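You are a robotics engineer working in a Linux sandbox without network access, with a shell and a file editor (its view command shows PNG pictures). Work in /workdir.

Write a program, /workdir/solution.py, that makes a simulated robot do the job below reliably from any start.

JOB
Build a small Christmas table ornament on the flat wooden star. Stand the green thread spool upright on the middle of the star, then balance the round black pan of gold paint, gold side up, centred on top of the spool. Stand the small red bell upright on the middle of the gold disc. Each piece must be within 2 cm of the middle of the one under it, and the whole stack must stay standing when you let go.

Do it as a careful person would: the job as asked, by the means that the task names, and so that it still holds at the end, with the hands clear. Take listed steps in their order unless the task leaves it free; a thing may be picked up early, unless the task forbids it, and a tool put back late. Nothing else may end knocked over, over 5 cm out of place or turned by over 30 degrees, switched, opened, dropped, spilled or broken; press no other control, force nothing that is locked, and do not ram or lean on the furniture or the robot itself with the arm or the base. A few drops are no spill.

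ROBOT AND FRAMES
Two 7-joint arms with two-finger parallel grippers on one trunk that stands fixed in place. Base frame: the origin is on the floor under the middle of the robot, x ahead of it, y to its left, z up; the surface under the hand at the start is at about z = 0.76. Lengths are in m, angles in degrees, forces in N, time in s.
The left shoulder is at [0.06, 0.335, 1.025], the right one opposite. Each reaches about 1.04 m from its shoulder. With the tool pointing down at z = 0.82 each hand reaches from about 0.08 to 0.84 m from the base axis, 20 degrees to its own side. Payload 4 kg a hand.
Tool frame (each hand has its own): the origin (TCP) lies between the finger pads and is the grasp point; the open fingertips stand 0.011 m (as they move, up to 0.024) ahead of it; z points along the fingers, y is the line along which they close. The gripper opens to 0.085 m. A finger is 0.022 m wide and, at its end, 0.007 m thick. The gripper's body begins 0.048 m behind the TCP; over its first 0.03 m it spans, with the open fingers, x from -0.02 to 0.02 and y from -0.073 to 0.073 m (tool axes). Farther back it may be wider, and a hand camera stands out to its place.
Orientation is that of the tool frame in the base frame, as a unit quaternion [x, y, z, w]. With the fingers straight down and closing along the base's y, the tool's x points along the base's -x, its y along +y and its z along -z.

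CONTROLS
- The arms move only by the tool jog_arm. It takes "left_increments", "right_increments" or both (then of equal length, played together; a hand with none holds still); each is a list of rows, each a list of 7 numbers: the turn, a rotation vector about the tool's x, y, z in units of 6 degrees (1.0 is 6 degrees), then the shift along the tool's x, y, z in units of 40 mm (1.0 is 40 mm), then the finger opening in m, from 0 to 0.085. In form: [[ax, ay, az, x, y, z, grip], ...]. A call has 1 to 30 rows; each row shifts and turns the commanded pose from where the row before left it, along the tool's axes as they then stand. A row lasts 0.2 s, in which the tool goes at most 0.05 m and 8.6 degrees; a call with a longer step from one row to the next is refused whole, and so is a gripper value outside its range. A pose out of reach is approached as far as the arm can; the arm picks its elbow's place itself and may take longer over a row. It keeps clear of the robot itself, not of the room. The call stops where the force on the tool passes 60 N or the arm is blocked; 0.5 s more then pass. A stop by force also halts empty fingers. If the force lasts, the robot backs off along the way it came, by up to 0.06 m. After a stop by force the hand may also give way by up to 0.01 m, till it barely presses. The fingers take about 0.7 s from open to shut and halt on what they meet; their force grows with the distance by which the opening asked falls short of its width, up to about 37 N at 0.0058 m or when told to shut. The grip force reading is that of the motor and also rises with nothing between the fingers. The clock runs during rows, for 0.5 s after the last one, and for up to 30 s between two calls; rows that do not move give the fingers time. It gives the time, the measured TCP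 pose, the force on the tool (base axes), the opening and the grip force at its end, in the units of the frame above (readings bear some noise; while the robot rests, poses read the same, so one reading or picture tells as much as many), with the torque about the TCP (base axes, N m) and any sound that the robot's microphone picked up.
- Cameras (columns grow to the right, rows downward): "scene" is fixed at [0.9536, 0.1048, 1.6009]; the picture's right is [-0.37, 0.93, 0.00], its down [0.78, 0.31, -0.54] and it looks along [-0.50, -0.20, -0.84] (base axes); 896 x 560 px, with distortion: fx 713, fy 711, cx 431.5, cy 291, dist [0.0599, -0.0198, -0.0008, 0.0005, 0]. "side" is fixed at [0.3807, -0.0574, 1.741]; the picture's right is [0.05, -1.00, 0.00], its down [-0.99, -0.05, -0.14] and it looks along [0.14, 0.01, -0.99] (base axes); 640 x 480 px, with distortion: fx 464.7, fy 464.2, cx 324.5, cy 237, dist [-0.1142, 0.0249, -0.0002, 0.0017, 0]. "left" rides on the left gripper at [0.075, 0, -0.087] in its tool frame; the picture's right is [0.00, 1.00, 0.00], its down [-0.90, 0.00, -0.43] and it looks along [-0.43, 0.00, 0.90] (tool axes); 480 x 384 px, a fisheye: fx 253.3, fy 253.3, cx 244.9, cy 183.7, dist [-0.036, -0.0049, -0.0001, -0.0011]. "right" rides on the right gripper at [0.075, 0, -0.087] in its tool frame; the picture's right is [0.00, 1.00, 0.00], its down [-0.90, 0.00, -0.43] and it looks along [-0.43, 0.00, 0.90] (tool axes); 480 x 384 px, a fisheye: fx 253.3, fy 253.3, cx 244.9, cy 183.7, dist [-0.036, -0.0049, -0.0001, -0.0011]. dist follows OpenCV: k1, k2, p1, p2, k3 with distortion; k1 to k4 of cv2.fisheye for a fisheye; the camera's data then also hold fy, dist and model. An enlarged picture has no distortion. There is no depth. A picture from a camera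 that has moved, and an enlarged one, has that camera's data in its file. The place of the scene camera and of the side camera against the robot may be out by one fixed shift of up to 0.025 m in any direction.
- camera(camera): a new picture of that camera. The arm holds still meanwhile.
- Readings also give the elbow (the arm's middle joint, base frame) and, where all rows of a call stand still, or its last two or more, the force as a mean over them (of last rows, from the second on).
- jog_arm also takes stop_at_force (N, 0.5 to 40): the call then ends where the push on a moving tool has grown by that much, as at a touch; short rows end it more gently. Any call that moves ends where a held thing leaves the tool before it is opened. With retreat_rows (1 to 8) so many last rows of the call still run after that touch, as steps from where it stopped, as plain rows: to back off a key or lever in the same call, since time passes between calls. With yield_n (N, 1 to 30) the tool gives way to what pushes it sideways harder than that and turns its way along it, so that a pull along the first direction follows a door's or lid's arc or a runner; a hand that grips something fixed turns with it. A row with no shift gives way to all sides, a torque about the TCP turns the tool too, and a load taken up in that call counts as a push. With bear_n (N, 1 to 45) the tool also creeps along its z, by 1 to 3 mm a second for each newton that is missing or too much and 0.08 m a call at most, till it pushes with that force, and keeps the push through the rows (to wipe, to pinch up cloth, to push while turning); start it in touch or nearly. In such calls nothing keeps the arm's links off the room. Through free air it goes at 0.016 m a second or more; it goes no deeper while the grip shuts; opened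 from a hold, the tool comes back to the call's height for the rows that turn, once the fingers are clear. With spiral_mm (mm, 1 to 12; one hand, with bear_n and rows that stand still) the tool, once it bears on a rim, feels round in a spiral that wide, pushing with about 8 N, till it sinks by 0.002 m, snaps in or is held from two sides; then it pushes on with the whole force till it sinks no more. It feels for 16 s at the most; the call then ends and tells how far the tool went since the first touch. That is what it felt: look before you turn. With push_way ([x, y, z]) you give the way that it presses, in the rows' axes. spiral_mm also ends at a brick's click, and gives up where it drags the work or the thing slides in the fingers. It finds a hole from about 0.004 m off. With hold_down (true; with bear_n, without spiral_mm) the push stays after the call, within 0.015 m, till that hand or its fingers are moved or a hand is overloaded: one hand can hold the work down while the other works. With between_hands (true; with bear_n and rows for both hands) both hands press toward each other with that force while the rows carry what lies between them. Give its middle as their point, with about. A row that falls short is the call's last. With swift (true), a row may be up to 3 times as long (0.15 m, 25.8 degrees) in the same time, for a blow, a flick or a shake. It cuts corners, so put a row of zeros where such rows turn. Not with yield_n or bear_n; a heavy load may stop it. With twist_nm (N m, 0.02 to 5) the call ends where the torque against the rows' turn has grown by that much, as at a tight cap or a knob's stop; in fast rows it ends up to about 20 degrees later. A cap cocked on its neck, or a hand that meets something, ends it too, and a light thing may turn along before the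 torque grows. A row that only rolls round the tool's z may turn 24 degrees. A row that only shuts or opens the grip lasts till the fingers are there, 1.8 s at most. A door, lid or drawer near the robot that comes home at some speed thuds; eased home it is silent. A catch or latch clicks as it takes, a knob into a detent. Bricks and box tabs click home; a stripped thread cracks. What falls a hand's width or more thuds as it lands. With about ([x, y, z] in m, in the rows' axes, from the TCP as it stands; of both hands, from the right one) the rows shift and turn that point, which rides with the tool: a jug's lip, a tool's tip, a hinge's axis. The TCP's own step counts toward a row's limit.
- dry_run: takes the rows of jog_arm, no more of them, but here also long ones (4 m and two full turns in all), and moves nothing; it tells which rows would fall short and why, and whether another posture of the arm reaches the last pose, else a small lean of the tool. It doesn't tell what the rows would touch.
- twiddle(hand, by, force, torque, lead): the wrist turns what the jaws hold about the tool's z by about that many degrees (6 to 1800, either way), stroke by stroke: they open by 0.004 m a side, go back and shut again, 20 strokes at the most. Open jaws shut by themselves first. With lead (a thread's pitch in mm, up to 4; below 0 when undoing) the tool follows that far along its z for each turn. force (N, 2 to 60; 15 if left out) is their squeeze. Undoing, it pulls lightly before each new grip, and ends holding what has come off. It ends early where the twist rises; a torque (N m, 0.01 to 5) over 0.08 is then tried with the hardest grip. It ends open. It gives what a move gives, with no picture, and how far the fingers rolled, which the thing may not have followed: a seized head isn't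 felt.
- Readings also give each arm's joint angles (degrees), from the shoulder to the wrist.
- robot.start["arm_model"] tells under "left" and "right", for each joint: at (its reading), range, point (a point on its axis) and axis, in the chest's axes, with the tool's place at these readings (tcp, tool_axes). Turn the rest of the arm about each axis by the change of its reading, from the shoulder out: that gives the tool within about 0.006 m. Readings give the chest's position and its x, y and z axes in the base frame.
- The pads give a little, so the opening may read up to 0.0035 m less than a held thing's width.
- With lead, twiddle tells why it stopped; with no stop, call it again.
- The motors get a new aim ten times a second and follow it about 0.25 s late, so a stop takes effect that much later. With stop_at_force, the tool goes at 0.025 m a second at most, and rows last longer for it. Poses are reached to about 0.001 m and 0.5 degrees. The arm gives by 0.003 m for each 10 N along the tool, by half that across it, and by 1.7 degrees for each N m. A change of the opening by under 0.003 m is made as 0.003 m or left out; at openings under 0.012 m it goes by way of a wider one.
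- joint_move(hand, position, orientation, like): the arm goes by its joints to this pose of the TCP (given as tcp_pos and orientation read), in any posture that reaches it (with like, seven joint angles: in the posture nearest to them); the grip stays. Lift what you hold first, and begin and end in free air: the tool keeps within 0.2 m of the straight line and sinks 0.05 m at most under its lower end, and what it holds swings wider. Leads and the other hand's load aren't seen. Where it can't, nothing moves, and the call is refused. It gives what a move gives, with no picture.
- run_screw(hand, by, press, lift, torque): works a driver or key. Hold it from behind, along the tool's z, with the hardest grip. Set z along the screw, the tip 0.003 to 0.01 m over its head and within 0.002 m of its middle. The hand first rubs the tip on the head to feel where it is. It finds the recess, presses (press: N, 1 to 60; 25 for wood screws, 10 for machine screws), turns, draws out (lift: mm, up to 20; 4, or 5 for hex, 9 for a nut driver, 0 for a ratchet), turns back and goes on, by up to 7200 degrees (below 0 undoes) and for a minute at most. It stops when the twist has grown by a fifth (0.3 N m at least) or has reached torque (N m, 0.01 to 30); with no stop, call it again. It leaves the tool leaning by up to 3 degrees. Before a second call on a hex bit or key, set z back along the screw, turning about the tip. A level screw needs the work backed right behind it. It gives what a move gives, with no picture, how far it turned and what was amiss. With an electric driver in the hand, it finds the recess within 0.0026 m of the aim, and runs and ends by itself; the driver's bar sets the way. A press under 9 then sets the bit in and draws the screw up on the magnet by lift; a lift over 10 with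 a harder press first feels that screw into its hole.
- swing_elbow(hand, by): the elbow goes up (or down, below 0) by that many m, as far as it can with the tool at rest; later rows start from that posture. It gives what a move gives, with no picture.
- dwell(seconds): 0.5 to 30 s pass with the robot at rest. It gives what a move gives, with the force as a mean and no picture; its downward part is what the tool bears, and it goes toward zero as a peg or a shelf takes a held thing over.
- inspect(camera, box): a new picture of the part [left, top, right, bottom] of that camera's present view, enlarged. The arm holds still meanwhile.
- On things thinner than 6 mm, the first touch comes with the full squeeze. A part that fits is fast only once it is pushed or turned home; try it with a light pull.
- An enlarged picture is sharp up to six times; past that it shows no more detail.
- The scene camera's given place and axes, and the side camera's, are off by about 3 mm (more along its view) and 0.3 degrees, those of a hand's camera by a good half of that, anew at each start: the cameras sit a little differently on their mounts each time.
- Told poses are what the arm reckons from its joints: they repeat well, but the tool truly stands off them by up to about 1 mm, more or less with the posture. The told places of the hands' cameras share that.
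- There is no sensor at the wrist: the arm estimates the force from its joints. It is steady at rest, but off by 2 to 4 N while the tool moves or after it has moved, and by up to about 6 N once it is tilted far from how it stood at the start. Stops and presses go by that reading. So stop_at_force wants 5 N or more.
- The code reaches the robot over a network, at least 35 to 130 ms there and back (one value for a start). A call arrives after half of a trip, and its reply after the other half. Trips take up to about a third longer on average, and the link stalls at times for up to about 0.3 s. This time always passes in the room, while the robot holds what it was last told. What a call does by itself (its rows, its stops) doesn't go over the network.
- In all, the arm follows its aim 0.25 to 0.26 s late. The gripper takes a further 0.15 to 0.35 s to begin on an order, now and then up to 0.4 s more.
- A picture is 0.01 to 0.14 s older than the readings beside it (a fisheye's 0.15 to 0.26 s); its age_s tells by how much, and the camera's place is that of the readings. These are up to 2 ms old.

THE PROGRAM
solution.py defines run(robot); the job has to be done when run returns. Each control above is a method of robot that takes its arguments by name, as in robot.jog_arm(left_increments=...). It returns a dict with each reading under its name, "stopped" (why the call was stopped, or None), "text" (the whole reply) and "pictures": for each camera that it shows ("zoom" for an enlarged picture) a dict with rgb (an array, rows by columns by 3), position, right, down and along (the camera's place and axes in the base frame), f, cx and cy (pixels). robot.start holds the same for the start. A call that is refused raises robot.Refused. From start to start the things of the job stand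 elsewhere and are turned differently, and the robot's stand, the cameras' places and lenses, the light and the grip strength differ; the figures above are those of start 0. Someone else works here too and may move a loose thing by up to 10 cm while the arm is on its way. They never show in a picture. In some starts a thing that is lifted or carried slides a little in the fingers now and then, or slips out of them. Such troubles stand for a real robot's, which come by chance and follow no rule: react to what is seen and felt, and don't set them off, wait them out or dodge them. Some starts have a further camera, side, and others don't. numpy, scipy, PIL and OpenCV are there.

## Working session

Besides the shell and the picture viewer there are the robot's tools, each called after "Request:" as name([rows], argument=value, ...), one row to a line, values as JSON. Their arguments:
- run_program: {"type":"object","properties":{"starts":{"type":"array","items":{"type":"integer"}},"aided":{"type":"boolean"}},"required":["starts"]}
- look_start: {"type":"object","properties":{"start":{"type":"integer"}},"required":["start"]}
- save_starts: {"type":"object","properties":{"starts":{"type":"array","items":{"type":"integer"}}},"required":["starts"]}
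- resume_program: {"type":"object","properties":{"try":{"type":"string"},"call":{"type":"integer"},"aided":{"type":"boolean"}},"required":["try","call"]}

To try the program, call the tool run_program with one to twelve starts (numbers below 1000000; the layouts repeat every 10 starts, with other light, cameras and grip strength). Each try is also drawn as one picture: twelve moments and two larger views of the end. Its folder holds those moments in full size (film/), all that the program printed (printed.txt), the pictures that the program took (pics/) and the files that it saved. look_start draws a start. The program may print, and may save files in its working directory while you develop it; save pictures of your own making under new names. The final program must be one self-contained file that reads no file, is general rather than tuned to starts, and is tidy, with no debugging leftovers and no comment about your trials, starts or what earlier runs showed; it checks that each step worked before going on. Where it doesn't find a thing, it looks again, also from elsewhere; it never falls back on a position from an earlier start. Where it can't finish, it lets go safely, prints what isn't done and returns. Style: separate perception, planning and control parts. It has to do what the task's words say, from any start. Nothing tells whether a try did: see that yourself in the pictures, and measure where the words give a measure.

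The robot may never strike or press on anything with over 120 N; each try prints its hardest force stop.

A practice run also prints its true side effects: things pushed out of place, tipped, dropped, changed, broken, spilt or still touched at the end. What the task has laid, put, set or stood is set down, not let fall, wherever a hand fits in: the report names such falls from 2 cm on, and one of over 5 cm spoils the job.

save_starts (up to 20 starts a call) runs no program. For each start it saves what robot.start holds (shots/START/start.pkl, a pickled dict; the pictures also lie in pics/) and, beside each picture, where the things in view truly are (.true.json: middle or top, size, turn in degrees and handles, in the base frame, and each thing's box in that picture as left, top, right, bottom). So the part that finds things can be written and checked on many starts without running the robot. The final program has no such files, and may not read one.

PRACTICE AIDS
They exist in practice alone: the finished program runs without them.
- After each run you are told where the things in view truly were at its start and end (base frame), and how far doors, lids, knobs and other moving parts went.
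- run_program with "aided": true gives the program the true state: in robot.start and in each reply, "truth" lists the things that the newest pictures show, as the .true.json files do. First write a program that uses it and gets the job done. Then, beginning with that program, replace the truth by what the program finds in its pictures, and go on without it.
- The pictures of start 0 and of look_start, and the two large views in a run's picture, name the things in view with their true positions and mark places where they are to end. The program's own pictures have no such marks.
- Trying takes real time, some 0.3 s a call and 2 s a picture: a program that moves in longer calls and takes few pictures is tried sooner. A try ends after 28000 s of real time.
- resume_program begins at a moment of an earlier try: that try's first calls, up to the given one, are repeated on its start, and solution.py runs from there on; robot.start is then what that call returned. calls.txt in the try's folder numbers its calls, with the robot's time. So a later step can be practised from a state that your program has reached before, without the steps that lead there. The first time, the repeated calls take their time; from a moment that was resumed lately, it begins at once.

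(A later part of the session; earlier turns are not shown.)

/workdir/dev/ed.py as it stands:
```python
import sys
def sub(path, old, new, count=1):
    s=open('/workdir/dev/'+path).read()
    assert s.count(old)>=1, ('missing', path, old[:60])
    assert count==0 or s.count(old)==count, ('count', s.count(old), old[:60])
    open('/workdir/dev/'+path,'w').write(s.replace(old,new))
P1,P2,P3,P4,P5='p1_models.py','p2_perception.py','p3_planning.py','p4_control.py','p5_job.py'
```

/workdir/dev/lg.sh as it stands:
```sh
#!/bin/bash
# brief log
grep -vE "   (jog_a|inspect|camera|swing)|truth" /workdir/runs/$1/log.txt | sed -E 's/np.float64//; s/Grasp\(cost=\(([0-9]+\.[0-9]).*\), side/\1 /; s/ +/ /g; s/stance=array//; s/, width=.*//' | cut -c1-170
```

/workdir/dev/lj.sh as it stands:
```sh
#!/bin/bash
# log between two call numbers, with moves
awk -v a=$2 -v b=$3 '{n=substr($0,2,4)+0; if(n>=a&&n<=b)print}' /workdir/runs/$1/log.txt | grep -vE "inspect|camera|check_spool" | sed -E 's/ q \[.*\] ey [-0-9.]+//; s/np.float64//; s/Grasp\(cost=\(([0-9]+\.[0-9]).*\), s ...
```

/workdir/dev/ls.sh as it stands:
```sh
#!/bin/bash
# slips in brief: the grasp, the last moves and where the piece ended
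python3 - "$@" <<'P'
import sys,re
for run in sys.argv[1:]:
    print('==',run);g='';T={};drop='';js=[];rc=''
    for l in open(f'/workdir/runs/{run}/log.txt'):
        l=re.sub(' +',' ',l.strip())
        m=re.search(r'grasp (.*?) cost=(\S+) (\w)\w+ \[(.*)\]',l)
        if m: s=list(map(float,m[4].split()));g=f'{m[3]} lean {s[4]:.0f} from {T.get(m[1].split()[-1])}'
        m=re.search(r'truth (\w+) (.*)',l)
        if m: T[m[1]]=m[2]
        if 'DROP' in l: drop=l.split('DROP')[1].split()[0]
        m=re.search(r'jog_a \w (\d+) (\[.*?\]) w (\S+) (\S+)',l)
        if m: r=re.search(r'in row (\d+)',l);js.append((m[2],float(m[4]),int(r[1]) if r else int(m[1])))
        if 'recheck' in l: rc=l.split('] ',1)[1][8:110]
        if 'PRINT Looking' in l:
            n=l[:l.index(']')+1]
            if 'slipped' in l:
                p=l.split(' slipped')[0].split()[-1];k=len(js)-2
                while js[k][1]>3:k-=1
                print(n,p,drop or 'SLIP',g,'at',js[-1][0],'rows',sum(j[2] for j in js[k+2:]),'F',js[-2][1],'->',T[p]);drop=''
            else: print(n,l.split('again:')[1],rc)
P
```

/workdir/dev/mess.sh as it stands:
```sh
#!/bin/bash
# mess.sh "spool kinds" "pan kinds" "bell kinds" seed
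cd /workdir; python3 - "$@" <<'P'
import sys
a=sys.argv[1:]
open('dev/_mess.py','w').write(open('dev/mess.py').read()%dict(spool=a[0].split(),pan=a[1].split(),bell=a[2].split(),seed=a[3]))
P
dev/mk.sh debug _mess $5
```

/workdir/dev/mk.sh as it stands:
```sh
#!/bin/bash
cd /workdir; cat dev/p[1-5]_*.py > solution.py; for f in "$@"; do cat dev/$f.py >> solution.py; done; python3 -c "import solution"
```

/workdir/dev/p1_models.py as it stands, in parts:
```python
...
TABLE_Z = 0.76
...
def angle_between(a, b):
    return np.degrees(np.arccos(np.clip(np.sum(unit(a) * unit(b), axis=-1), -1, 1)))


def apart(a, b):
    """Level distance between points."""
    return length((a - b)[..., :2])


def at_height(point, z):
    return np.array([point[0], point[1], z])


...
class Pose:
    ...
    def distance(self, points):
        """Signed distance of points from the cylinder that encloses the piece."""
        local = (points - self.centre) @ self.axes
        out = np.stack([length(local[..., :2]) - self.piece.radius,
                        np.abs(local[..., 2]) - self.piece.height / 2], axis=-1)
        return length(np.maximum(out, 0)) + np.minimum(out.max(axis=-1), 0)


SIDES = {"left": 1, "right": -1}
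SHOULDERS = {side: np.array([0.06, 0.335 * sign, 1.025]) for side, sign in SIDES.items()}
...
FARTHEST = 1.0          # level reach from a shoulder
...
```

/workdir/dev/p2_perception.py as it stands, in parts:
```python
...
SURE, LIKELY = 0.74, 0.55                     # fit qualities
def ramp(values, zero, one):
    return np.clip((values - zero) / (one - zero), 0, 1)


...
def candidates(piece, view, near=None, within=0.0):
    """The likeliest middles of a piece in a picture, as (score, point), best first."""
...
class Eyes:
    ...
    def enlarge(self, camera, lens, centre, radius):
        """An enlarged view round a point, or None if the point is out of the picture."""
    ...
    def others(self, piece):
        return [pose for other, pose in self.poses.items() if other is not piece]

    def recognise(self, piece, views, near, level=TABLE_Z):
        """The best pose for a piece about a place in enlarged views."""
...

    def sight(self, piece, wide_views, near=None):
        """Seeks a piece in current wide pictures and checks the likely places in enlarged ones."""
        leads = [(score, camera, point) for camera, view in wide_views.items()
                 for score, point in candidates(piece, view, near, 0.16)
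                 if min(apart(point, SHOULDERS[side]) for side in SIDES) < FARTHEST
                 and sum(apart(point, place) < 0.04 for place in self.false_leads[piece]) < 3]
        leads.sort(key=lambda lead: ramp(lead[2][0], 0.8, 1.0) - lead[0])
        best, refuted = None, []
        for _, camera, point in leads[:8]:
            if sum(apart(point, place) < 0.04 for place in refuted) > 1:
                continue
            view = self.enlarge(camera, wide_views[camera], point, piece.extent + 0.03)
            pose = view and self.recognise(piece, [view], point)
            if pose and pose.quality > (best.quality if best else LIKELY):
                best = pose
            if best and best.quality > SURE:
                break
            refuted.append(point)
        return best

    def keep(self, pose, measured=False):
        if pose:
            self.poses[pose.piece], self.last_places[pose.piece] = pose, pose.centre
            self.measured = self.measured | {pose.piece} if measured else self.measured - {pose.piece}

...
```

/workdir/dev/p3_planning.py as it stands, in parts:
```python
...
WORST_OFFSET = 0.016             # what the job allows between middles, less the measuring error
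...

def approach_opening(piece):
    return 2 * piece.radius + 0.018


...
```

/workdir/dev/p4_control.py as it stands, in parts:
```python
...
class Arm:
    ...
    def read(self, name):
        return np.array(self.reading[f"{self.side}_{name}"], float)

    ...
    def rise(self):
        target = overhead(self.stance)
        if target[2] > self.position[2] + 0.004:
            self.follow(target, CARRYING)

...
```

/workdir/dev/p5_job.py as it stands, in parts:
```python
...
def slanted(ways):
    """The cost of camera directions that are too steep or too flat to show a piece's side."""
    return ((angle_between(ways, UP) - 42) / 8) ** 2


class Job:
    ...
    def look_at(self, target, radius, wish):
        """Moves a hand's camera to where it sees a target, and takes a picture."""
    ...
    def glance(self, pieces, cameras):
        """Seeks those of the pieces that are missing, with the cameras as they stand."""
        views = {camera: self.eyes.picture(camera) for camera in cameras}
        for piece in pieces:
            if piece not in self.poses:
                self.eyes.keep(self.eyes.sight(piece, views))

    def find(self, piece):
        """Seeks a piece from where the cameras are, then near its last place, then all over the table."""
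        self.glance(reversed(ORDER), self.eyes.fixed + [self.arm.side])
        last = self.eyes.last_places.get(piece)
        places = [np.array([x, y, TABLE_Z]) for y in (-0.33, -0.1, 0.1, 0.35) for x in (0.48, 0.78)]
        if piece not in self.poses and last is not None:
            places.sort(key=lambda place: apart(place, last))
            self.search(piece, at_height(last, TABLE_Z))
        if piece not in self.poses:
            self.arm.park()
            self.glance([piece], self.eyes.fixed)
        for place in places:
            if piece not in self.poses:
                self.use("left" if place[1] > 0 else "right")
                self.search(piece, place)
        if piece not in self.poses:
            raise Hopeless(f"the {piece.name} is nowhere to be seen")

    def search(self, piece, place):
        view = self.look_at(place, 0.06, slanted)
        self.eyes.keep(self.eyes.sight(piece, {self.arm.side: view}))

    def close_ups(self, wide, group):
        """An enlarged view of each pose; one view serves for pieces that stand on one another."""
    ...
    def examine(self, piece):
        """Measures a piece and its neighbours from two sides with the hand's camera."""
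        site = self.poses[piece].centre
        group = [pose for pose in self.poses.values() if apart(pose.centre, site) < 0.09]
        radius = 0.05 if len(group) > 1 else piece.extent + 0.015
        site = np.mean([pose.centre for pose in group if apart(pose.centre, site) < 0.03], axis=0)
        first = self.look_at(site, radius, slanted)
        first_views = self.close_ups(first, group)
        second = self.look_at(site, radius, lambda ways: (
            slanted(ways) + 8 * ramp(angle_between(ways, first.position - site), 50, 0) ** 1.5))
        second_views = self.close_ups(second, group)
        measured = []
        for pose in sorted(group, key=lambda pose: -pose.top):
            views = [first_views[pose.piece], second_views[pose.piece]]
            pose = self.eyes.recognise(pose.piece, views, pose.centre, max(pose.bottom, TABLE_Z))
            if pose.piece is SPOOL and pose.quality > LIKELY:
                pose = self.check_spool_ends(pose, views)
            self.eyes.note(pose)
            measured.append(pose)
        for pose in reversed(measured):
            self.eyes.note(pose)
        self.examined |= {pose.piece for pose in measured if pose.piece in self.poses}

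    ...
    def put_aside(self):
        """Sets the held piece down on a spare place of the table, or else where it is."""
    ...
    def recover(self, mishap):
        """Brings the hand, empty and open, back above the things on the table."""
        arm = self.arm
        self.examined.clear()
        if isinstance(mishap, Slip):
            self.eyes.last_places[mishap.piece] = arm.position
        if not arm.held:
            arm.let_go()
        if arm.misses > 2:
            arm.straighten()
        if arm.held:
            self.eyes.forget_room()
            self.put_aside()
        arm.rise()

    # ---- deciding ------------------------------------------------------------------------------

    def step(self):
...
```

Request:
run_program(starts=[2,5,1,3], aided=true)

```text
start 2: the program ran to its end; ended at 196 s after 163 calls; force stops 0; side effects: wood star was pushed out of place; gold paint was dropped, not set down; picture: runs/019_start2/film.png
truly, at the start (base frame, m): thread spool middle [0.651, 0.161, 0.781], turned 166.0 degrees; wooden star middle [0.525, -0.031, 0.762], turned 62.0 degrees; gold paint pan middle [0.578, 0.094, 0.765], turned 114.0 degrees; bell ornament middle [0.601, -0.222, 0.769], turned -169.0 degrees; gift tag middle [0.72, -0.21, 0.76], its own corners [[0.673, -0.184, 0.76], [0.678, -0.244, 0.76], [0.767, -0.236, 0.76], [0.762, -0.176, 0.76]], 100% lying open; gift tag middle [0.715, -0.305, 0.76], its own corners [[0.674, -0.27, 0.76], [0.667, -0.329, 0.76], [0.756, -0.34, 0.76], [0.763, -0.281, 0.76]], 100% lying open; paper burnisher middle [0.752, -0.085, 0.763], turned -4.0 degrees; creasing pen middle [0.76, -0.024, 0.765], turned 6.0 degrees; ink pad lid middle [0.724, -0.43, 0.777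], turned to -0.0 degrees (shut 0.0, open 150.0); ink pad middle [0.725, -0.43, 0.767], turned -90.0 degrees; striped card middle [0.825, 0.254, 0.76], its own corners [[0.675, 0.364, 0.76], [0.673, 0.15, 0.76], [0.97, 0.146, 0.76], [0.972, 0.361, 0.76]], 100% lying open; bonbon charm middle [0.754, 0.44, 0.763], turned -117.0 degrees; star stamp middle [0.84, -0.33, 0.79], turned -98.0 degrees; glue stick cap middle [0.9, -0.12, 0.831], turned -90.0 degrees
truly, at the end (base frame, m): thread spool middle [0.548, -0.105, 0.781], turned -76.0 degrees; wooden star middle [0.536, -0.039, 0.762], turned 23.0 degrees; gold paint pan middle [0.535, -0.041, 0.77], turned -167.0 degrees; bell ornament middle [0.601, -0.222, 0.769], turned -169.0 degrees
truly, parts that move: ink pad lid turns from 0 (shut) to 150 (open) degrees: -0 at the start, -0 to -0 on the way, -0 at the end
Looking again: the thread spool slipped out of the fingers
Looking again: the paint pan slipped out of the fingers
Looking again: the paint pan slipped out of the fingers
Giving up: the wooden star is nowhere to be seen
Not done: standing the thread spool on the wooden star
Not done: standing the paint pan on the thread spool
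Not done: standing the bell on the paint pan

start 5: the program ran to its end; ended at 318 s after 303 calls; force stops 0; side effects: none; picture: runs/019_start5/film.png
truly, at the start (base frame, m): thread spool middle [0.645, 0.008, 0.781], turned 46.0 degrees; wooden star middle [0.661, -0.175, 0.763], turned -68.0 degrees; gold paint pan middle [0.54, -0.338, 0.765], turned 150.0 degrees; bell ornament middle [0.511, 0.007, 0.769], turned 22.0 degrees; creasing pen middle [0.76, -0.024, 0.765], turned 6.0 degrees; striped card middle [0.825, 0.254, 0.76], its own corners [[0.675, 0.364, 0.76], [0.673, 0.15, 0.76], [0.97, 0.146, 0.76], [0.972, 0.361, 0.76]], 100% lying open; paper burnisher middle [0.752, -0.085, 0.763], turned -4.0 degrees; gift tag middle [0.715, -0.305, 0.76], its own corners [[0.674, -0.27, 0.76], [0.667, -0.329, 0.76], [0.756, -0.34, 0.76], [0.763, -0.281, 0.76]], 100% lying open; ink pad lid middle [0.724, -0.43, 0.777], turned to -0.0 degrees (shut 0.0, open 150.0); gift tag middle [0.72, -0.21, 0.76], its own corners [[0.673, -0.184, 0.76], [0.678, -0.244, 0.76], [0.767, -0.236, 0.76], [0.762, -0.176, 0.76]], 100% lying open; ink pad middle [0.725, -0.43, 0.767], turned -90.0 degrees; ruler middle [0.864, 0.245, 0.761], turned -91.0 degrees; bonbon charm middle [0.754, 0.44, 0.763], turned -117.0 degrees
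truly, at the end (base frame, m): thread spool middle [0.655, -0.173, 0.786], turned -38.0 degrees; wooden star middle [0.66, -0.174, 0.762], turned -68.0 degrees; gold paint pan middle [0.655, -0.174, 0.813], turned 82.0 degrees; bell ornament middle [0.609, -0.177, 0.772], turned 30.0 degrees
truly, parts that move: ink pad lid turns from 0 (shut) to 150 (open) degrees: -0 at the start, -0 to -0 on the way, -0 at the end
Looking again: the thread spool slipped out of the fingers
Looking again: the paint pan slipped out of the fingers
Looking again: the paint pan slipped out of the fingers
Looking again: the bell slipped out of the fingers
Giving up: the bell is nowhere to be seen
Not done: standing the bell on the paint pan

start 1: the program ran to its end; ended at 409 s after 326 calls; force stops 0; side effects: none; picture: runs/019_start1/film.png
truly, at the start (base frame, m): thread spool middle [0.721, -0.003, 0.781], turned 142.0 degrees; wooden star middle [0.546, -0.217, 0.762], turned 59.0 degrees; gold paint pan middle [0.546, -0.387, 0.765], turned 19.0 degrees; bell ornament middle [0.465, 0.13, 0.769], turned -173.0 degrees; gift tag middle [0.67, -0.26, 0.76], its own corners [[0.623, -0.234, 0.76], [0.628, -0.294, 0.76], [0.717, -0.286, 0.76], [0.712, -0.226, 0.76]], 100% lying open; gift tag middle [0.665, -0.355, 0.76], its own corners [[0.624, -0.32, 0.76], [0.617, -0.379, 0.76], [0.706, -0.39, 0.76], [0.713, -0.331, 0.76]], 100% lying open; paper burnisher middle [0.702, -0.135, 0.763], turned -4.0 degrees; creasing pen middle [0.71, -0.074, 0.765], turned 6.0 degrees; ink pad lid middle [0.674, -0.48, 0.777], turned to -0.0 degrees (shut 0.0, open 150.0); ink pad middle [0.675, -0.48, 0.767], turned -90.0 degrees; star stamp middle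 [0.79, -0.38, 0.79], turned -98.0 degrees; glue stick cap middle [0.85, -0.17, 0.831], turned -90.0 degrees; glue stick middle [0.85, -0.17, 0.797], turned -90.0 degrees; eraser middle [0.835, -0.085, 0.765], turned -70.0 degrees
truly, at the end (base frame, m): thread spool middle [0.563, -0.207, 0.786], turned -67.0 degrees; wooden star middle [0.562, -0.204, 0.762], turned 67.0 degrees; gold paint pan middle [0.564, -0.207, 0.813], turned 60.0 degrees; bell ornament middle [0.565, -0.207, 0.828], turned -178.0 degrees; gift tag middle [0.665, -0.355, 0.76], its own corners [[0.624, -0.32, 0.76], [0.617, -0.379, 0.76], [0.706, -0.39, 0.76], [0.713, -0.331, 0.76]], 100% lying open; gift tag middle [0.67, -0.26, 0.76], its own corners [[0.623, -0.234, 0.76], [0.628, -0.294, 0.76], [0.717, -0.286, 0.76], [0.712, -0.226, 0.76]], 100% lying open; ink pad lid middle [0.674, -0.48, 0.777], turned to -0.0 degrees (shut 0.0, open 150.0); ink pad middle [0.675, -0.48, 0.767], turned -90.0 degrees; bonbon charm middle [0.704, 0.39, 0.763], turned -117.0 degrees
truly, parts that move: ink pad lid turns from 0 (shut) to 150 (open) degrees: -0 at the start, -0 to -0 on the way, -0 at the end
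Looking again: the thread spool slipped out of the fingers
Looking again: the paint pan slipped out of the fingers
Looking again: the paint pan slipped out of the fingers
Looking again: the paint pan does not show between the fingers
Looking again: the bell slipped out of the fingers
Looking again: the bell slipped out of the fingers
The ornament stands.

start 3: the program ran to its end; ended at 368 s after 320 calls; force stops 0; side effects: none; picture: runs/019_start3/film.png
truly, at the start (base frame, m): thread spool middle [0.793, 0.067, 0.781], turned 163.0 degrees; wooden star middle [0.705, -0.148, 0.763], turned -85.0 degrees; gold paint pan middle [0.638, -0.3, 0.765], turned -128.0 degrees; bell ornament middle [0.424, 0.024, 0.769], turned -38.0 degrees; gift tag middle [0.715, -0.305, 0.76], its own corners [[0.674, -0.27, 0.76], [0.667, -0.329, 0.76], [0.756, -0.34, 0.76], [0.763, -0.281, 0.76]], 100% lying open; gift tag middle [0.72, -0.21, 0.76], its own corners [[0.673, -0.184, 0.76], [0.678, -0.244, 0.76], [0.767, -0.236, 0.76], [0.762, -0.176, 0.76]], 100% lying open; ink pad lid middle [0.724, -0.43, 0.777], turned to -0.0 degrees (shut 0.0, open 150.0); ink pad middle [0.725, -0.43, 0.767], turned -90.0 degrees; paper burnisher middle [0.752, -0.085, 0.763], turned -4.0 degrees; star stamp middle [0.84, -0.33, 0.79], turned -98.0 degrees; striped card middle [0.825, 0.255, 0.76], its own corners [[0.675, 0.364, 0.76], [0.673, 0.15, 0.76], [0.97, 0.146, 0.76], [0.972, 0.361, 0.76]], 100% lying open; creasing pen middle [0.76, -0.024, 0.765], turned 6.0 degrees; bonbon charm middle [0.754, 0.44, 0.763], turned -117.0 degrees
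truly, at the end (base frame, m): thread spool middle [0.698, -0.148, 0.786], turned -168.0 degrees; wooden star middle [0.702, -0.149, 0.762], turned -84.0 degrees; gold paint pan middle [0.699, -0.147, 0.813], turned 40.0 degrees; bell ornament middle [0.696, -0.146, 0.828], turned -47.0 degrees
truly, parts that move: ink pad lid turns from 0 (shut) to 150 (open) degrees: -0 at the start, -0 to -0 on the way, -0 at the end
Looking again: the thread spool slipped out of the fingers
Looking again: the paint pan slipped out of the fingers
Looking again: the paint pan slipped out of the fingers
Looking again: the paint pan does not show between the fingers
Looking again: the bell slipped out of the fingers
Looking again: the bell slipped out of the fingers
The ornament stands.
```

```bash
cd /workdir; dev/ls.sh 019_start2 019_start5 019_start1 019_start3 | sed -E 's/ from \[[^]]*\] [0-9]+//; s/ rows.*->/ ->/'; echo; grep -E "truth (star|spool)" runs/019_start2/log.txt | tail -5;  dev/lg.sh 019_start2 | tail -32 | grep -E "star|2v" | head -12 | cut -c1-130; dev/lg.sh 019_start5 | sed -n '/DROP late bell/,$p' | grep -E "v bell" | head -9 | cut -c1-130
```

```text
== 019_start2
[ 31 41] spool late r lean 20 at [0.5266, -0.0349, 0.8353] -> [0.529, -0.033, 0.786] 0
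[ 61 76] pan late l lean 0 at [0.5251, -0.0218, 0.8428] -> [0.545, 0.005, 0.775] 18
[113 134] pan late l lean 5 at [0.5306, -0.0352, 0.8453] -> [0.535, -0.041, 0.77] 0
== 019_start5
[ 36 43] spool late r lean 0 at [0.6451, -0.1677, 0.8364] -> [0.648, -0.167, 0.786] 0
[ 86 96] pan late r lean -5 at [0.6381, -0.179, 0.8456] -> [0.573, -0.212, 0.765] 180
[166 194] pan late r lean 5 at [0.6142, -0.1493, 0.8499] -> [0.616, -0.146, 0.769] 7
[225 255] bell late r lean 0 at [0.6089, -0.1734, 0.8685] -> [0.609, -0.177, 0.772] 14
== 019_start1
[ 35 44] spool late r lean 10 at [0.5377, -0.2175, 0.8357] -> [0.537, -0.217, 0.786] 0
[ 85 101] pan late r lean 0 at [0.5297, -0.2404, 0.8464] -> [0.516, -0.246, 0.768] 6
[116 134] pan late r lean 5 at [0.5468, -0.2176, 0.8445] -> [0.501, -0.263, 0.765] 180
[168 197]  the paint pan does not show between the fingers pan c=[ 0.5007 -0.2632 0.7655] tilt=180 hd=174 bot=0.7600 q=0.00 err=[-0.3 -0.2 0.5] ttilt=180 moved=[
[254 312] bell late r lean 0 at [0.546, -0.1963, 0.8621] -> [0.549, -0.197, 0.828] 0
[284 351] bell late r lean 0 at [0.5539, -0.2049, 0.8625] -> [0.547, -0.202, 0.828] 0
== 019_start3
[ 31 40] spool late l lean 25 at [0.7022, -0.1493, 0.8366] -> [0.701, -0.147, 0.786] 0
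[ 62 74] pan late r lean 0 at [0.6896, -0.1556, 0.8468] -> [0.64, -0.2, 0.766] 179
[142 172] pan late r lean 5 at [0.6993, -0.1432, 0.8492] -> [0.723, -0.174, 0.77] 0
[216 260]  the paint pan does not show between the fingers pan c=[ 0.5598 -0.2486 0.7655] tilt=0 hd=12 bot=0.7600 q=0.00 err=[ 69.8 -60.6 0.5] ttilt=0 moved=[0. 
[272 324] bell late r lean 0 at [0.6756, -0.1462, 0.8651] -> [0.584, -0.123, 0.769] 0
[301 352] bell late r lean 0 at [0.699, -0.146, 0.8683] -> [0.696, -0.146, 0.828] 0

[ 76    97]       truth spool [0.479, -0.059, 0.812] 0
[ 79    98]       truth spool [0.538, -0.043, 0.8] 1
[ 81   100]       truth spool [0.539, -0.043, 0.793] 1
[ 82   104]       truth spool [0.539, -0.043, 0.787] 0
[113   134]       truth spool [0.548, -0.105, 0.781] 0
[ 90 110] recognise 2v star c=[ 0.5374 -0.0433 0.7641] tilt=1 hd=-136 bot=0.7610 q=0.71 err=[-0.3 -0.4 2.1] ttilt=0 (0.8s)
[102 117] recognise 2v spool c=[ 0.5387 -0.0437 0.7887] tilt=0 hd=150 bot=0.7672 q=0.90 err=[-0.3 -0.7 2.7] ttilt=0 (0.1s)
[102 117] recognise 2v pan c=[0.5492 0.0081 0.7726] tilt=5 hd=55 bot=0.7644 q=0.88 err=[0.2 0.1 3.6] ttilt=6 (1.2s)
[102 117] recognise 2v star c=[ 0.5373 -0.0427 0.7634] tilt=1 hd=81 bot=0.7604 q=0.73 err=[-0.4 0.3 1.4] ttilt=0 (1.0s)
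[121 140] recognise 2v spool c=[ 0.5477 -0.1046 0.7825] tilt=1 hd=115 bot=0.7608 q=0.55 err=[-0.3 0.4 1.5] ttilt=0 (0.9s)
[121 140] recognise 2v star c=[ 0.5381 -0.0426 0.7643] tilt=0 hd=-154 bot=0.7615 q=0.11 err=[0.4 0.3 2.3] ttilt=0 (0.4s)
[127 140] recognise 1v star c=[ 0.749 -0.3045 0.7633] tilt=1 hd=59 bot=0.7604 q=0.19 err=[ 211.3 -261.6 1.3] ttilt=0 (0.6s)
[134 150] recognise 1v star c=[ 0.7166 -0.3045 0.7636] tilt=0 hd=91 bot=0.7609 q=0.17 err=[ 178.9 -261.5 1.6] ttilt=0 (0.7s)
[135 150] recognise 1v star c=[ 0.708 -0.2954 0.7638] tilt=0 hd=78 bot=0.7609 q=0.19 err=[ 170.3 -252.5 1.8] ttilt=0 (0.8s)
[138 156] recognise 1v star c=[ 0.6876 -0.2934 0.7732] tilt=1 hd=108 bot=0.7696 q=0.27 err=[ 150. -250.4 11.2] ttilt=0 (0.7s)
[145 168] recognise 1v star c=[ 0.7292 -0.3054 0.7671] tilt=0 hd=167 bot=0.7646 q=0.23 err=[ 191.5 -262.5 5.1] ttilt=0 (0.5s)
[149 175] recognise 1v star c=[ 0.6923 -0.3099 0.7637] tilt=0 hd=31 bot=0.7609 q=0.28 err=[ 154.6 -266.9 1.7] ttilt=0 (0.7s)
[238 262] recognise 1v bell c=[ 0.6067 -0.1772 0.7712] tilt=15 hd=-131 bot=0.7597 q=0.89 err=[-2.3 -0.2 -0.8] ttilt=14 (0.1s)
[244 267] recognise 2v bell c=[ 0.6073 -0.1763 0.7725] tilt=86 hd=-129 bot=0.7612 q=0.46 err=[-1.7 0.7 0.5] ttilt=14 (0.9s)
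[248 267] recognise 1v bell c=[ 0.6294 -0.1808 0.7666] tilt=15 hd=-125 bot=0.7551 q=0.93 err=[20.4 -3.8 -5.4] ttilt=14 (0.2s)
[255 274] recognise 2v bell c=[ 0.6313 -0.1815 0.769 ] tilt=0 hd=0 bot=0.7600 q=0.00 err=[22.3 -4.5 -3. ] ttilt=14 (0.2s)
[259 274] recognise 1v bell c=[ 0.6294 -0.1808 0.7664] tilt=15 hd=-125 bot=0.7549 q=0.93 err=[20.4 -3.8 -5.6] ttilt=14 (0.1s)
[266 280] recognise 2v bell c=[ 0.6041 -0.1794 0.7674] tilt=18 hd=-128 bot=0.7554 q=0.46 err=[-4.9 -2.4 -4.6] ttilt=14 (0.7s)
[272 283] recognise 1v bell c=[ 0.7028 -0.3981 0.7717] tilt=117 hd=-7 bot=0.7638 q=0.35 err=[ 93.8 -221.1 -0.3] ttilt=14 (0.2s)
[273 283] recognise 1v bell c=[ 0.7404 -0.3994 0.7689] tilt=101 hd=12 bot=0.7601 q=0.17 err=[ 131.4 -222.4 -3.1] ttilt=14 (0.2s)
[279 289] recognise 1v bell c=[ 0.747 -0.4244 0.767 ] tilt=101 hd=62 bot=0.7580 q=0.48 err=[ 138. -247.4 -5. ] ttilt=14 (0.4s)
```

```bash
cd /workdir/dev; python3 - <<'E'
from ed import *
s=open(P2).read()
a=s.index('    def sight(self');b=s.index('    def keep(self')
s=s[:a]+'''    def sight(self, piece, wide_views, near=None):
        """Seeks a piece in current wide pictures and checks the likely places in enlarged ones."""
        leads = [(score, camera, point) for camera, view in wide_views.items()
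                 for score, point in candidates(piece, view, near, 0.16) + [(0.0, near)] * (near is not None)
                 if min(apart(point, SHOULDERS[side]) for side in SIDES) < FARTHEST]
        leads.sort(key=lambda lead: ramp(lead[2][0], 0.8, 1.0) - lead[0])
        best, best_score, tried = None, LIKELY, []
        for _, camera, point in leads[:8]:
            if best_score > SURE or count_near(tried, point) > 1:
                continue
            tried.append(point)
            view = self.enlarge(camera, wide_views[camera], point, piece.extent + 0.03)
            if view:
                pose = self.recognise(piece, [view], point)
                score = pose.quality - 0.07 * count_near(self.false_leads[piece], pose.centre)
                if score > best_score:
                    best, best_score = pose, score
        return best

'''+s[b:]
open(P2,'w').write(s)
sub(P1,'''def at_height(point, z):''','''def count_near(places, point, within=0.04):
    return sum(apart(place, point) < within for place in places)


def at_height(point, z):''')
sub(P3,'''def approach_opening(piece):''','''def screening_cost(target, ways, poses):
    """The cost of looking at a target from ways along which a piece beside it may hide it."""
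    lines = target + ways[:, None] * np.arange(0.02, 0.11, 0.01)[:, None]
    return sum(12 * ramp(pose.distance(lines).min(axis=1), 0.025, -0.01) ** 2 for pose in poses
               if pose.top > target[2] + 0.01 and apart(pose.centre, target) > WORST_OFFSET)


def approach_opening(piece):''')
sub(P5,"""            self.search(piece, at_height(last, TABLE_Z))
""","""            last = at_height(last, TABLE_Z + piece.height / 2)
            self.search(piece, last, near=last)
""")
sub(P5,"""    def search(self, piece, place):
        view = self.look_at(place, 0.06, slanted)
        self.eyes.keep(self.eyes.sight(piece, {self.arm.side: view}))
""","""    def search(self, piece, place, near=None):
        view = self.look_at(place, 0.06, slanted)
        self.eyes.keep(self.eyes.sight(piece, {self.arm.side: view}, near))
""")
sub(P5,"""        site = self.poses[piece].centre
        group = [pose for pose in self.poses.values() if apart(pose.centre, site) < 0.09]
        radius = 0.05 if len(group) > 1 else piece.extent + 0.015
        site = np.mean([pose.centre for pose in group if apart(pose.centre, site) < 0.03], axis=0)
        first = self.look_at(site, radius, slanted)
        first_views = self.close_ups(first, group)
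        second = self.look_at(site, radius, lambda ways: (
            slanted(ways) + 8 * ramp(angle_between(ways, first.position - site), 50, 0) ** 1.5))
""","""        centre = self.poses[piece].centre
        group = [pose for pose in self.poses.values() if apart(pose.centre, centre) < 0.09]
        radius = 0.05 if len(group) > 1 else piece.extent + 0.015
        site = np.mean([pose.centre for pose in group if apart(pose.centre, centre) < 0.03], axis=0)

        def wish(ways):
            return slanted(ways) + screening_cost(centre, ways, self.eyes.others(piece))

        first = self.look_at(site, radius, wish)
        first_views = self.close_ups(first, group)
        second = self.look_at(site, radius, lambda ways: (
            wish(ways) + 8 * ramp(angle_between(ways, first.position - site), 50, 0) ** 1.5))
""")
sub(P5,"""            self.put_aside()
        arm.rise()
""","""            self.put_aside()
        arm.rise()
        if isinstance(mishap, Slip):
            self.glance([mishap.piece], self.eyes.fixed + [arm.side])
""")
E
cd ..; dev/mess.sh "" "late late" "late late late" 6
```

```text
(no output)
```

Request:
run_program(starts=[2,5,12,15], aided=true)

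```text
start 2: the program ran to its end; ended at 532 s after 482 calls; force stops 0; side effects: wood star was pushed out of place; gold paint was dropped, not set down; picture: runs/020_start2/film.png
truly, at the start (base frame, m): thread spool middle [0.651, 0.161, 0.781], turned 166.0 degrees; wooden star middle [0.525, -0.031, 0.762], turned 62.0 degrees; gold paint pan middle [0.578, 0.094, 0.765], turned 114.0 degrees; bell ornament middle [0.601, -0.222, 0.769], turned -169.0 degrees; gift tag middle [0.72, -0.21, 0.76], its own corners [[0.673, -0.184, 0.76], [0.678, -0.244, 0.76], [0.767, -0.236, 0.76], [0.762, -0.176, 0.76]], 100% lying open; gift tag middle [0.715, -0.305, 0.76], its own corners [[0.674, -0.27, 0.76], [0.667, -0.329, 0.76], [0.756, -0.34, 0.76], [0.763, -0.281, 0.76]], 100% lying open; paper burnisher middle [0.752, -0.085, 0.763], turned -4.0 degrees; creasing pen middle [0.76, -0.024, 0.765], turned 6.0 degrees; ink pad lid middle [0.724, -0.43, 0.777], turned to -0.0 degrees (shut 0.0, open 150.0); ink pad middle [0.725, -0.43, 0.767], turned -90.0 degrees; striped card middle [0.825, 0.254, 0.76], its own corners [[0.675, 0.364, 0.76], [0.673, 0.15, 0.76], [0.97, 0.146, 0.76], [0.972, 0.361, 0.76]], 100% lying open; bonbon charm middle [0.754, 0.44, 0.763], turned -117.0 degrees; star stamp middle [0.84, -0.33, 0.79], turned -98.0 degrees; glue stick cap middle [0.9, -0.12, 0.831], turned -90.0 degrees
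truly, at the end (base frame, m): thread spool middle [0.544, -0.066, 0.786], turned -180.0 degrees; wooden star middle [0.542, -0.061, 0.762], turned 28.0 degrees; gold paint pan middle [0.543, -0.067, 0.813], turned -130.0 degrees; bell ornament middle [0.543, -0.068, 0.828], turned -108.0 degrees
truly, parts that move: ink pad lid turns from 0 (shut) to 150 (open) degrees: -0 at the start, -0 to -0 on the way, -0 at the end
Looking again: the paint pan slipped out of the fingers
Looking again: the paint pan slipped out of the fingers
Looking again: the paint pan slipped out of the fingers
Looking again: the paint pan slipped out of the fingers
Looking again: the paint pan slipped out of the fingers
Looking again: the bell slipped out of the fingers
Looking again: the paint pan does not show between the fingers
Looking again: the paint pan slipped out of the fingers
Looking again: the bell slipped out of the fingers
Looking again: the bell slipped out of the fingers
The ornament stands.

start 5: the program ran to its end; ended at 569 s after 478 calls; force stops 0; side effects: none; picture: runs/020_start5/film.png
truly, at the start (base frame, m): thread spool middle [0.645, 0.008, 0.781], turned 46.0 degrees; wooden star middle [0.661, -0.175, 0.763], turned -68.0 degrees; gold paint pan middle [0.54, -0.338, 0.765], turned 150.0 degrees; bell ornament middle [0.511, 0.007, 0.769], turned 22.0 degrees; creasing pen middle [0.76, -0.024, 0.765], turned 6.0 degrees; striped card middle [0.825, 0.254, 0.76], its own corners [[0.675, 0.364, 0.76], [0.673, 0.15, 0.76], [0.97, 0.146, 0.76], [0.972, 0.361, 0.76]], 100% lying open; paper burnisher middle [0.752, -0.085, 0.763], turned -4.0 degrees; gift tag middle [0.715, -0.305, 0.76], its own corners [[0.674,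 -0.27, 0.76], [0.667, -0.329, 0.76], [0.756, -0.34, 0.76], [0.763, -0.281, 0.76]], 100% lying open; ink pad lid middle [0.724, -0.43, 0.777], turned to -0.0 degrees (shut 0.0, open 150.0); gift tag middle [0.72, -0.21, 0.76], its own corners [[0.673, -0.184, 0.76], [0.678, -0.244, 0.76], [0.767, -0.236, 0.76], [0.762, -0.176, 0.76]], 100% lying open; ink pad middle [0.725, -0.43, 0.767], turned -90.0 degrees; ruler middle [0.864, 0.245, 0.761], turned -91.0 degrees; bonbon charm middle [0.754, 0.44, 0.763], turned -117.0 degrees
truly, at the end (base frame, m): thread spool middle [0.654, -0.17, 0.787], turned -144.0 degrees; wooden star middle [0.664, -0.171, 0.763], turned -70.0 degrees; gold paint pan middle [0.655, -0.169, 0.814], turned -115.0 degrees; bell ornament middle [0.654, -0.168, 0.828], turned -29.0 degrees
truly, parts that move: ink pad lid turns from 0 (shut) to 150 (open) degrees: -0 at the start, -0 to -0 on the way, -0 at the end
Looking again: the paint pan slipped out of the fingers
Looking again: the paint pan slipped out of the fingers
Looking again: the paint pan does not show between the fingers
Looking again: the bell slipped out of the fingers
Looking again: the bell slipped out of the fingers
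Looking again: the bell slipped out of the fingers
The ornament stands.

start 12: the program ran to its end; ended at 232 s after 186 calls; force stops 0; side effects: none; picture: runs/020_start12/film.png
truly, at the start (base frame, m): thread spool middle [0.651, 0.161, 0.781], turned 166.0 degrees; wooden star middle [0.525, -0.031, 0.762], turned 62.0 degrees; gold paint pan middle [0.578, 0.094, 0.765], turned 114.0 degrees; bell ornament middle [0.601, -0.222, 0.769], turned -169.0 degrees; gift tag middle [0.72, -0.21, 0.76], its own corners [[0.673, -0.184, 0.76], [0.678, -0.244, 0.76], [0.767, -0.236, 0.76], [0.762, -0.176, 0.76]], 100% lying open; gift tag middle [0.715, -0.305, 0.76], its own corners [[0.674, -0.27, 0.76], [0.667, -0.329, 0.76], [0.756, -0.34, 0.76], [0.763, -0.281, 0.76]], 100% lying open; paper burnisher middle [0.752, -0.085, 0.763], turned -4.0 degrees; ink pad lid middle [0.724, -0.43, 0.777], turned to -0.0 degrees (shut 0.0, open 150.0); ink pad middle [0.725, -0.43, 0.767], turned -90.0 degrees; striped card middle [0.825, 0.254, 0.76], its own corners [[0.675, 0.364, 0.76], [0.673, 0.15, 0.76], [0.97, 0.146, 0.76], [0.972, 0.361, 0.76]], 100% lying open; creasing pen middle [0.76, -0.024, 0.765], turned 6.0 degrees; bonbon charm middle [0.754, 0.44, 0.763], turned -117.0 degrees; star stamp middle [0.84, -0.33, 0.79], turned -98.0 degrees; ruler middle [0.864, 0.245, 0.761], turned -91.0 degrees
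truly, at the end (base frame, m): thread spool middle [0.523, -0.033, 0.786], turned 160.0 degrees; wooden star middle [0.527, -0.029, 0.762], turned 61.0 degrees; gold paint pan middle [0.525, -0.035, 0.813], turned 78.0 degrees; bell ornament middle [0.519, -0.044, 0.828], turned -174.0 degrees
truly, parts that move: ink pad lid turns from 0 (shut) to 150 (open) degrees: -0 at the start, -0 to -0 on the way, -0 at the end
Looking again: the paint pan slipped out of the fingers
Looking again: the paint pan slipped out of the fingers
Looking again: the bell slipped out of the fingers
The ornament stands.

start 15: the program ran to its end; ended at 376 s after 310 calls; force stops 0; side effects: none; picture: runs/020_start15/film.png
truly, at the start (base frame, m): thread spool middle [0.645, 0.008, 0.781], turned 46.0 degrees; wooden star middle [0.661, -0.175, 0.763], turned -68.0 degrees; gold paint pan middle [0.54, -0.338, 0.765], turned 150.0 degrees; bell ornament middle [0.511, 0.007, 0.769], turned 22.0 degrees; ink pad lid middle [0.724, -0.43, 0.777], turned to -0.0 degrees (shut 0.0, open 150.0); ink pad middle [0.725, -0.43, 0.767], turned -90.0 degrees; gift tag middle [0.715, -0.305, 0.76], its own corners [[0.674, -0.27, 0.76], [0.667, -0.329, 0.76], [0.756, -0.34, 0.76], [0.763, -0.281, 0.76]], 100% lying open; creasing pen middle [0.76, -0.024, 0.765], turned 6.0 degrees; gift tag middle [0.72, -0.21, 0.76], its own corners [[0.673, -0.184, 0.76], [0.678, -0.244, 0.76], [0.767, -0.236, 0.76], [0.762, -0.176, 0.76]], 100% lying open; striped card middle [0.825, 0.255, 0.76], its own corners [[0.675, 0.364, 0.76], [0.673, 0.15, 0.76], [0.97, 0.146, 0.76], [0.972, 0.361, 0.76]], 100% lying open; paper burnisher middle [0.752, -0.085, 0.763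], turned -4.0 degrees; star stamp middle [0.84, -0.33, 0.79], turned -98.0 degrees; ruler middle [0.864, 0.245, 0.761], turned -91.0 degrees; bonbon charm middle [0.754, 0.44, 0.763], turned -117.0 degrees
truly, at the end (base frame, m): thread spool middle [0.66, -0.174, 0.787], turned -26.0 degrees; wooden star middle [0.66, -0.172, 0.763], turned -69.0 degrees; gold paint pan middle [0.66, -0.173, 0.814], turned 168.0 degrees; bell ornament middle [0.661, -0.172, 0.828], turned 14.0 degrees
truly, parts that move: ink pad lid turns from 0 (shut) to 150 (open) degrees: -0 at the start, -0 to -0 on the way, -0 at the end
Looking again: the paint pan slipped out of the fingers
Looking again: the paint pan slipped out of the fingers
Looking again: the paint pan does not show between the fingers
Looking again: the paint pan slipped out of the fingers
Looking again: the paint pan slipped out of the fingers
Looking again: the bell slipped out of the fingers
The ornament stands.
```

```bash
cd /workdir; dev/ls.sh 020_start2 020_start5 020_start12 020_start15 | sed -E 's/ from \[[^]]*\] [0-9]+//; s/ F .*->/ ->/' | cut -c1-150; echo; grep -E "truth (star)|put_aside|stack None" runs/020_start2/log.txt | cut -c1-70 | sed -E 's/ +/ /g' | tr '\n' ';'; echo;  grep -E "truth (pan)" runs/020_start2/log.txt | tail -12 | sed -E 's/ +/ /g' | tr '\n' ';'
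```

```text
== 020_start2
[ 55 73] pan SLIP l lean 0 at [0.5492, 0.053, 0.8277] rows 5 -> [0.575, 0.09, 0.765] 0
[ 84 101] pan late l lean 0 at [0.5221, -0.0132, 0.8422] rows 11 -> [0.502, 0.033, 0.765] 180
[133 156] pan SLIP l lean -45 at [0.5246, 0.0914, 0.8206] rows 5 -> [0.486, 0.092, 0.765] 180
[185 214] pan SLIP l lean 5 at [0.5672, 0.0314, 0.8211] rows 5 -> [0.596, 0.082, 0.765] 0
[214 242] pan late l lean 5 at [0.5319, -0.0231, 0.8694] rows 11 -> [0.533, -0.018, 0.769] 7
[265 301] bell late r lean -10 at [0.5471, -0.1118, 0.8677] rows 12 -> [0.554, -0.115, 0.769] 0
[312 340]  the paint pan does not show between the fingers pan c=[ 0.5506 -0.0698 0.811 ] tilt=3 hd=-44 bot=0.8042 q=0.22 err=[ 6.6 -1.8 -2. ] ttilt=0
[335 366] pan SLIP l lean 5 at [0.6184, 0.0802, 0.8115] rows 9 -> [0.611, 0.061, 0.765] 0
[420 467] bell late r lean -5 at [0.5268, -0.0967, 0.8648] rows 11 -> [0.507, -0.145, 0.769] 0
[446 491] bell late r lean 0 at [0.529, -0.075, 0.8665] rows 9 -> [0.526, -0.077, 0.828] 0
== 020_start5
[ 63 72] pan late r lean 0 at [0.6208, -0.1828, 0.8435] rows 13 -> [0.639, -0.183, 0.771] 0
[165 203] pan late r lean 10 at [0.623, -0.1643, 0.8474] rows 15 -> [0.589, -0.169, 0.765] 180
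[182 220]  the paint pan does not show between the fingers pan c=[ 0.59 -0.1716 0.766 ] tilt=180 hd=-65 bot=0.7604 q=0.27 err=[ 1. -2.6 1. ] ttilt=180
[268 329] bell late r lean 0 at [0.6373, -0.1654, 0.8621] rows 17 -> [0.636, -0.164, 0.828] 0
[293 352] bell late r lean 0 at [0.6107, -0.1806, 0.8669] rows 12 -> [0.588, -0.169, 0.768] 107
[344 409] bell late r lean 5 at [0.6231, -0.1613, 0.8615] rows 12 -> [0.616, -0.135, 0.768] 107
== 020_start12
[ 62 76] pan late l lean 0 at [0.5298, -0.0341, 0.8448] rows 13 -> [0.616, -0.068, 0.768] 174
[116 148] pan late l lean 5 at [0.5085, 0.0109, 0.8491] rows 12 -> [0.51, 0.009, 0.769] 8
[171 218] bell late r lean 0 at [0.5189, -0.0448, 0.8623] rows 16 -> [0.519, -0.044, 0.828] 0
== 020_start15
[ 58 73] pan late r lean 0 at [0.6131, -0.1908, 0.8501] rows 13 -> [0.61, -0.194, 0.769] 7
[ 77 98] pan SLIP r lean 10 at [0.6073, -0.1813, 0.8515] rows 8 -> [0.607, -0.181, 0.82] 9
[139 173]  the paint pan does not show between the fingers pan c=[ 0.5004 -0.2193 0.7655] tilt=0 hd=44 bot=0.7600 q=0.00 err=[ 1.4 98.7 0.5] ttilt=0 m
[167 202] pan late r lean 0 at [0.6409, -0.1732, 0.8449] rows 15 -> [0.573, -0.223, 0.769] 174
[240 301] pan SLIP r lean 5 at [0.6425, -0.0831, 0.8305] rows 7 -> [0.652, -0.053, 0.765] 0
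[297 365] bell late r lean -5 at [0.6604, -0.1727, 0.8625] rows 17 -> [0.661, -0.172, 0.828] 0

[ 0 0] truth star [0.525, -0.031, 0.762] 0;[ 35 48] stack None (0.2s);[ 84 101] truth star [0.541, -0.061, 0.762] 0;[113 134] stack None (0.2s);[166 193] put_aside None (0.2s);[241 273] stack None (0.2s);[367 404] put_aside None (0.3s);[395 438] stack None (0.2s);[474 524] stack None (0.2s);
[236 263] truth pan [0.544, -0.067, 0.829] 6;[237 264] truth pan [0.544, -0.068, 0.831] 6;[238 265] truth pan [0.544, -0.068, 0.824] 7;[239 270] truth pan [0.545, -0.068, 0.814] 3;[240 272] truth pan [0.544, -0.068, 0.813] 0;[333 364] truth pan [0.543, -0.069, 0.814] 0;[335 366] truth pan [0.611, 0.061, 0.765] 0;[386 426] truth pan [0.532, -0.023, 0.834] 0;[389 428] truth pan [0.543, -0.067, 0.825] 3;[390 428] truth pan [0.544, -0.068, 0.83] 3;[391 429] truth pan [0.542, -0.067, 0.821] 3;[392 433] truth pan [0.543, -0.067, 0.813] 0;
```

```bash
cd /workdir; dev/lj.sh 020_start15 70 86 | grep -v carry | cut -c1-150; echo; dev/lj.sh 020_start2 270 312 | grep -E "grasp|2v (bell|pan)|PRINT|recheck" | cut -c1-130
```

```text
[ 70 80] recognise 2v spool c=[ 0.652 -0.1689 0.7851] tilt=1 hd=159 bot=0.7634 q=0.83 err=[ 1. 1.1 -1.9] ttilt=0 (0.5s)
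[ 70 80] recognise 2v pan c=[ 0.6108 -0.1922 0.7681] tilt=3 hd=170 bot=0.7610 q=0.67 err=[ 0.8 1.8 -0.9] ttilt=7 (5.5s)
[ 70 80] recognise 2v star c=[ 0.6577 -0.1751 0.7617] tilt=1 hd=8 bot=0.7583 q=0.85 err=[ 1.6 0.6 -1.3] ttilt=0 (0.2s)
[ 70 80] grasp paint pan cost=1.2 right [ 0.6099 -0.1931 0.7825 44.5352 10. ] (0.3s)
[ 71 88] jog_a r 3 [0.6099, -0.1927, 0.8957] w 0.0765 0.1 Fz -0.2 
[ 72 89] jog_a r 4 [0.6105, -0.1936, 0.8265] w 0.0765 0.1 Fz 0.1 
[ 73 91] jog_a r 8 [0.6101, -0.1934, 0.7913] w 0.0765 0.0 Fz 1.4 
[ 74 91] recheck pan c=[ 0.6112 -0.1933 0.7662] tilt=0 hd=79 bot=0.7606 q=0.77 err=[ 1.2 0.7 -2.8] ttilt=7 moved=[ 0.4 -1.1 0.7] (0.1s)
[ 75 94] jog_a r 7 [0.6104, -0.1934, 0.7828] w 0.0765 0.1 Fz 0.9 
[ 76 96] jog_a r 2 [0.6108, -0.1931, 0.7838] w 0.0581 16.3 Fz 4.1 
[ 77 98] jog_a r 8 [0.6073, -0.1813, 0.8515] w 0.0581 0.0 Fz 0.2 
[ 77 98] truth spool [0.648, -0.166, 0.787] 1
[ 77 98] truth pan [0.607, -0.181, 0.82] 9
[ 77 98] PRINT Looking again: the paint pan slipped out of the fingers
[ 78 99] jog_a r 2 [0.6071, -0.1815, 0.8508] w 0.0762 0.1 Fz 0.2 
[ 78 99] truth pan [0.608, -0.181, 0.769] 7
[ 79 100] jog_a r 3 [0.6076, -0.1814, 0.8963] w 0.0762 0.0 Fz -0.1 
[ 83 100] recognise 1v pan c=[ 0.6109 -0.1801 0.7719] tilt=1 hd=-118 bot=0.7659 q=0.92 err=[2.9 0.9 2.9] ttilt=7 (0.1s)
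[ 84 103] jog_a r 4 [0.7512, -0.1469, 0.8951] w 0.0847 0.1 Fz 1.4 

[280 308] recognise 2v pan c=[ 0.5434 -0.0677 0.8125] tilt=2 hd=78 bot=0.8062 q=0.93 err=[-0.6 0.3 -0.5] ttilt=0 (0.1s)
[280 308] recognise 2v bell c=[ 0.5531 -0.1155 0.7673] tilt=0 hd=-124 bot=0.7582 q=0.47 err=[-0.9 -0.5 -1.7] ttilt=0 (0.8s)
[284 308] grasp bell cost=3.1 left [ 0.5687 -0.1171 0.7871 -71.6737 5. ] (0.5s)
[291 320] recognise 2v pan c=[ 0.5439 -0.0694 0.8173] tilt=178 hd=-76 bot=0.8108 q=0.40 err=[-0.1 -1.4 4.3] ttilt=0 (1.3s)
[291 320] recognise 2v bell c=[ 0.5545 -0.1166 0.7722] tilt=1 hd=-123 bot=0.7631 q=0.86 err=[ 0.5 -1.6 3.2] ttilt=0 (0.2s)
[308 332] grasp thread spool cost=inf None None (0.4s)
[308 332] grasp paint pan cost=44.3 left [ 0.557 -0.0692 0.8273 -1.5879 5. ] (0.7s)
[312 340] recheck pan c=[ 0.5506 -0.0698 0.811 ] tilt=3 hd=-44 bot=0.8042 q=0.22 err=[ 6.6 -1.8 -2. ] ttilt=0 moved=[-7. -0.6 0. ]
[312 340] PRINT Looking again: the paint pan does not show between the fingers
```

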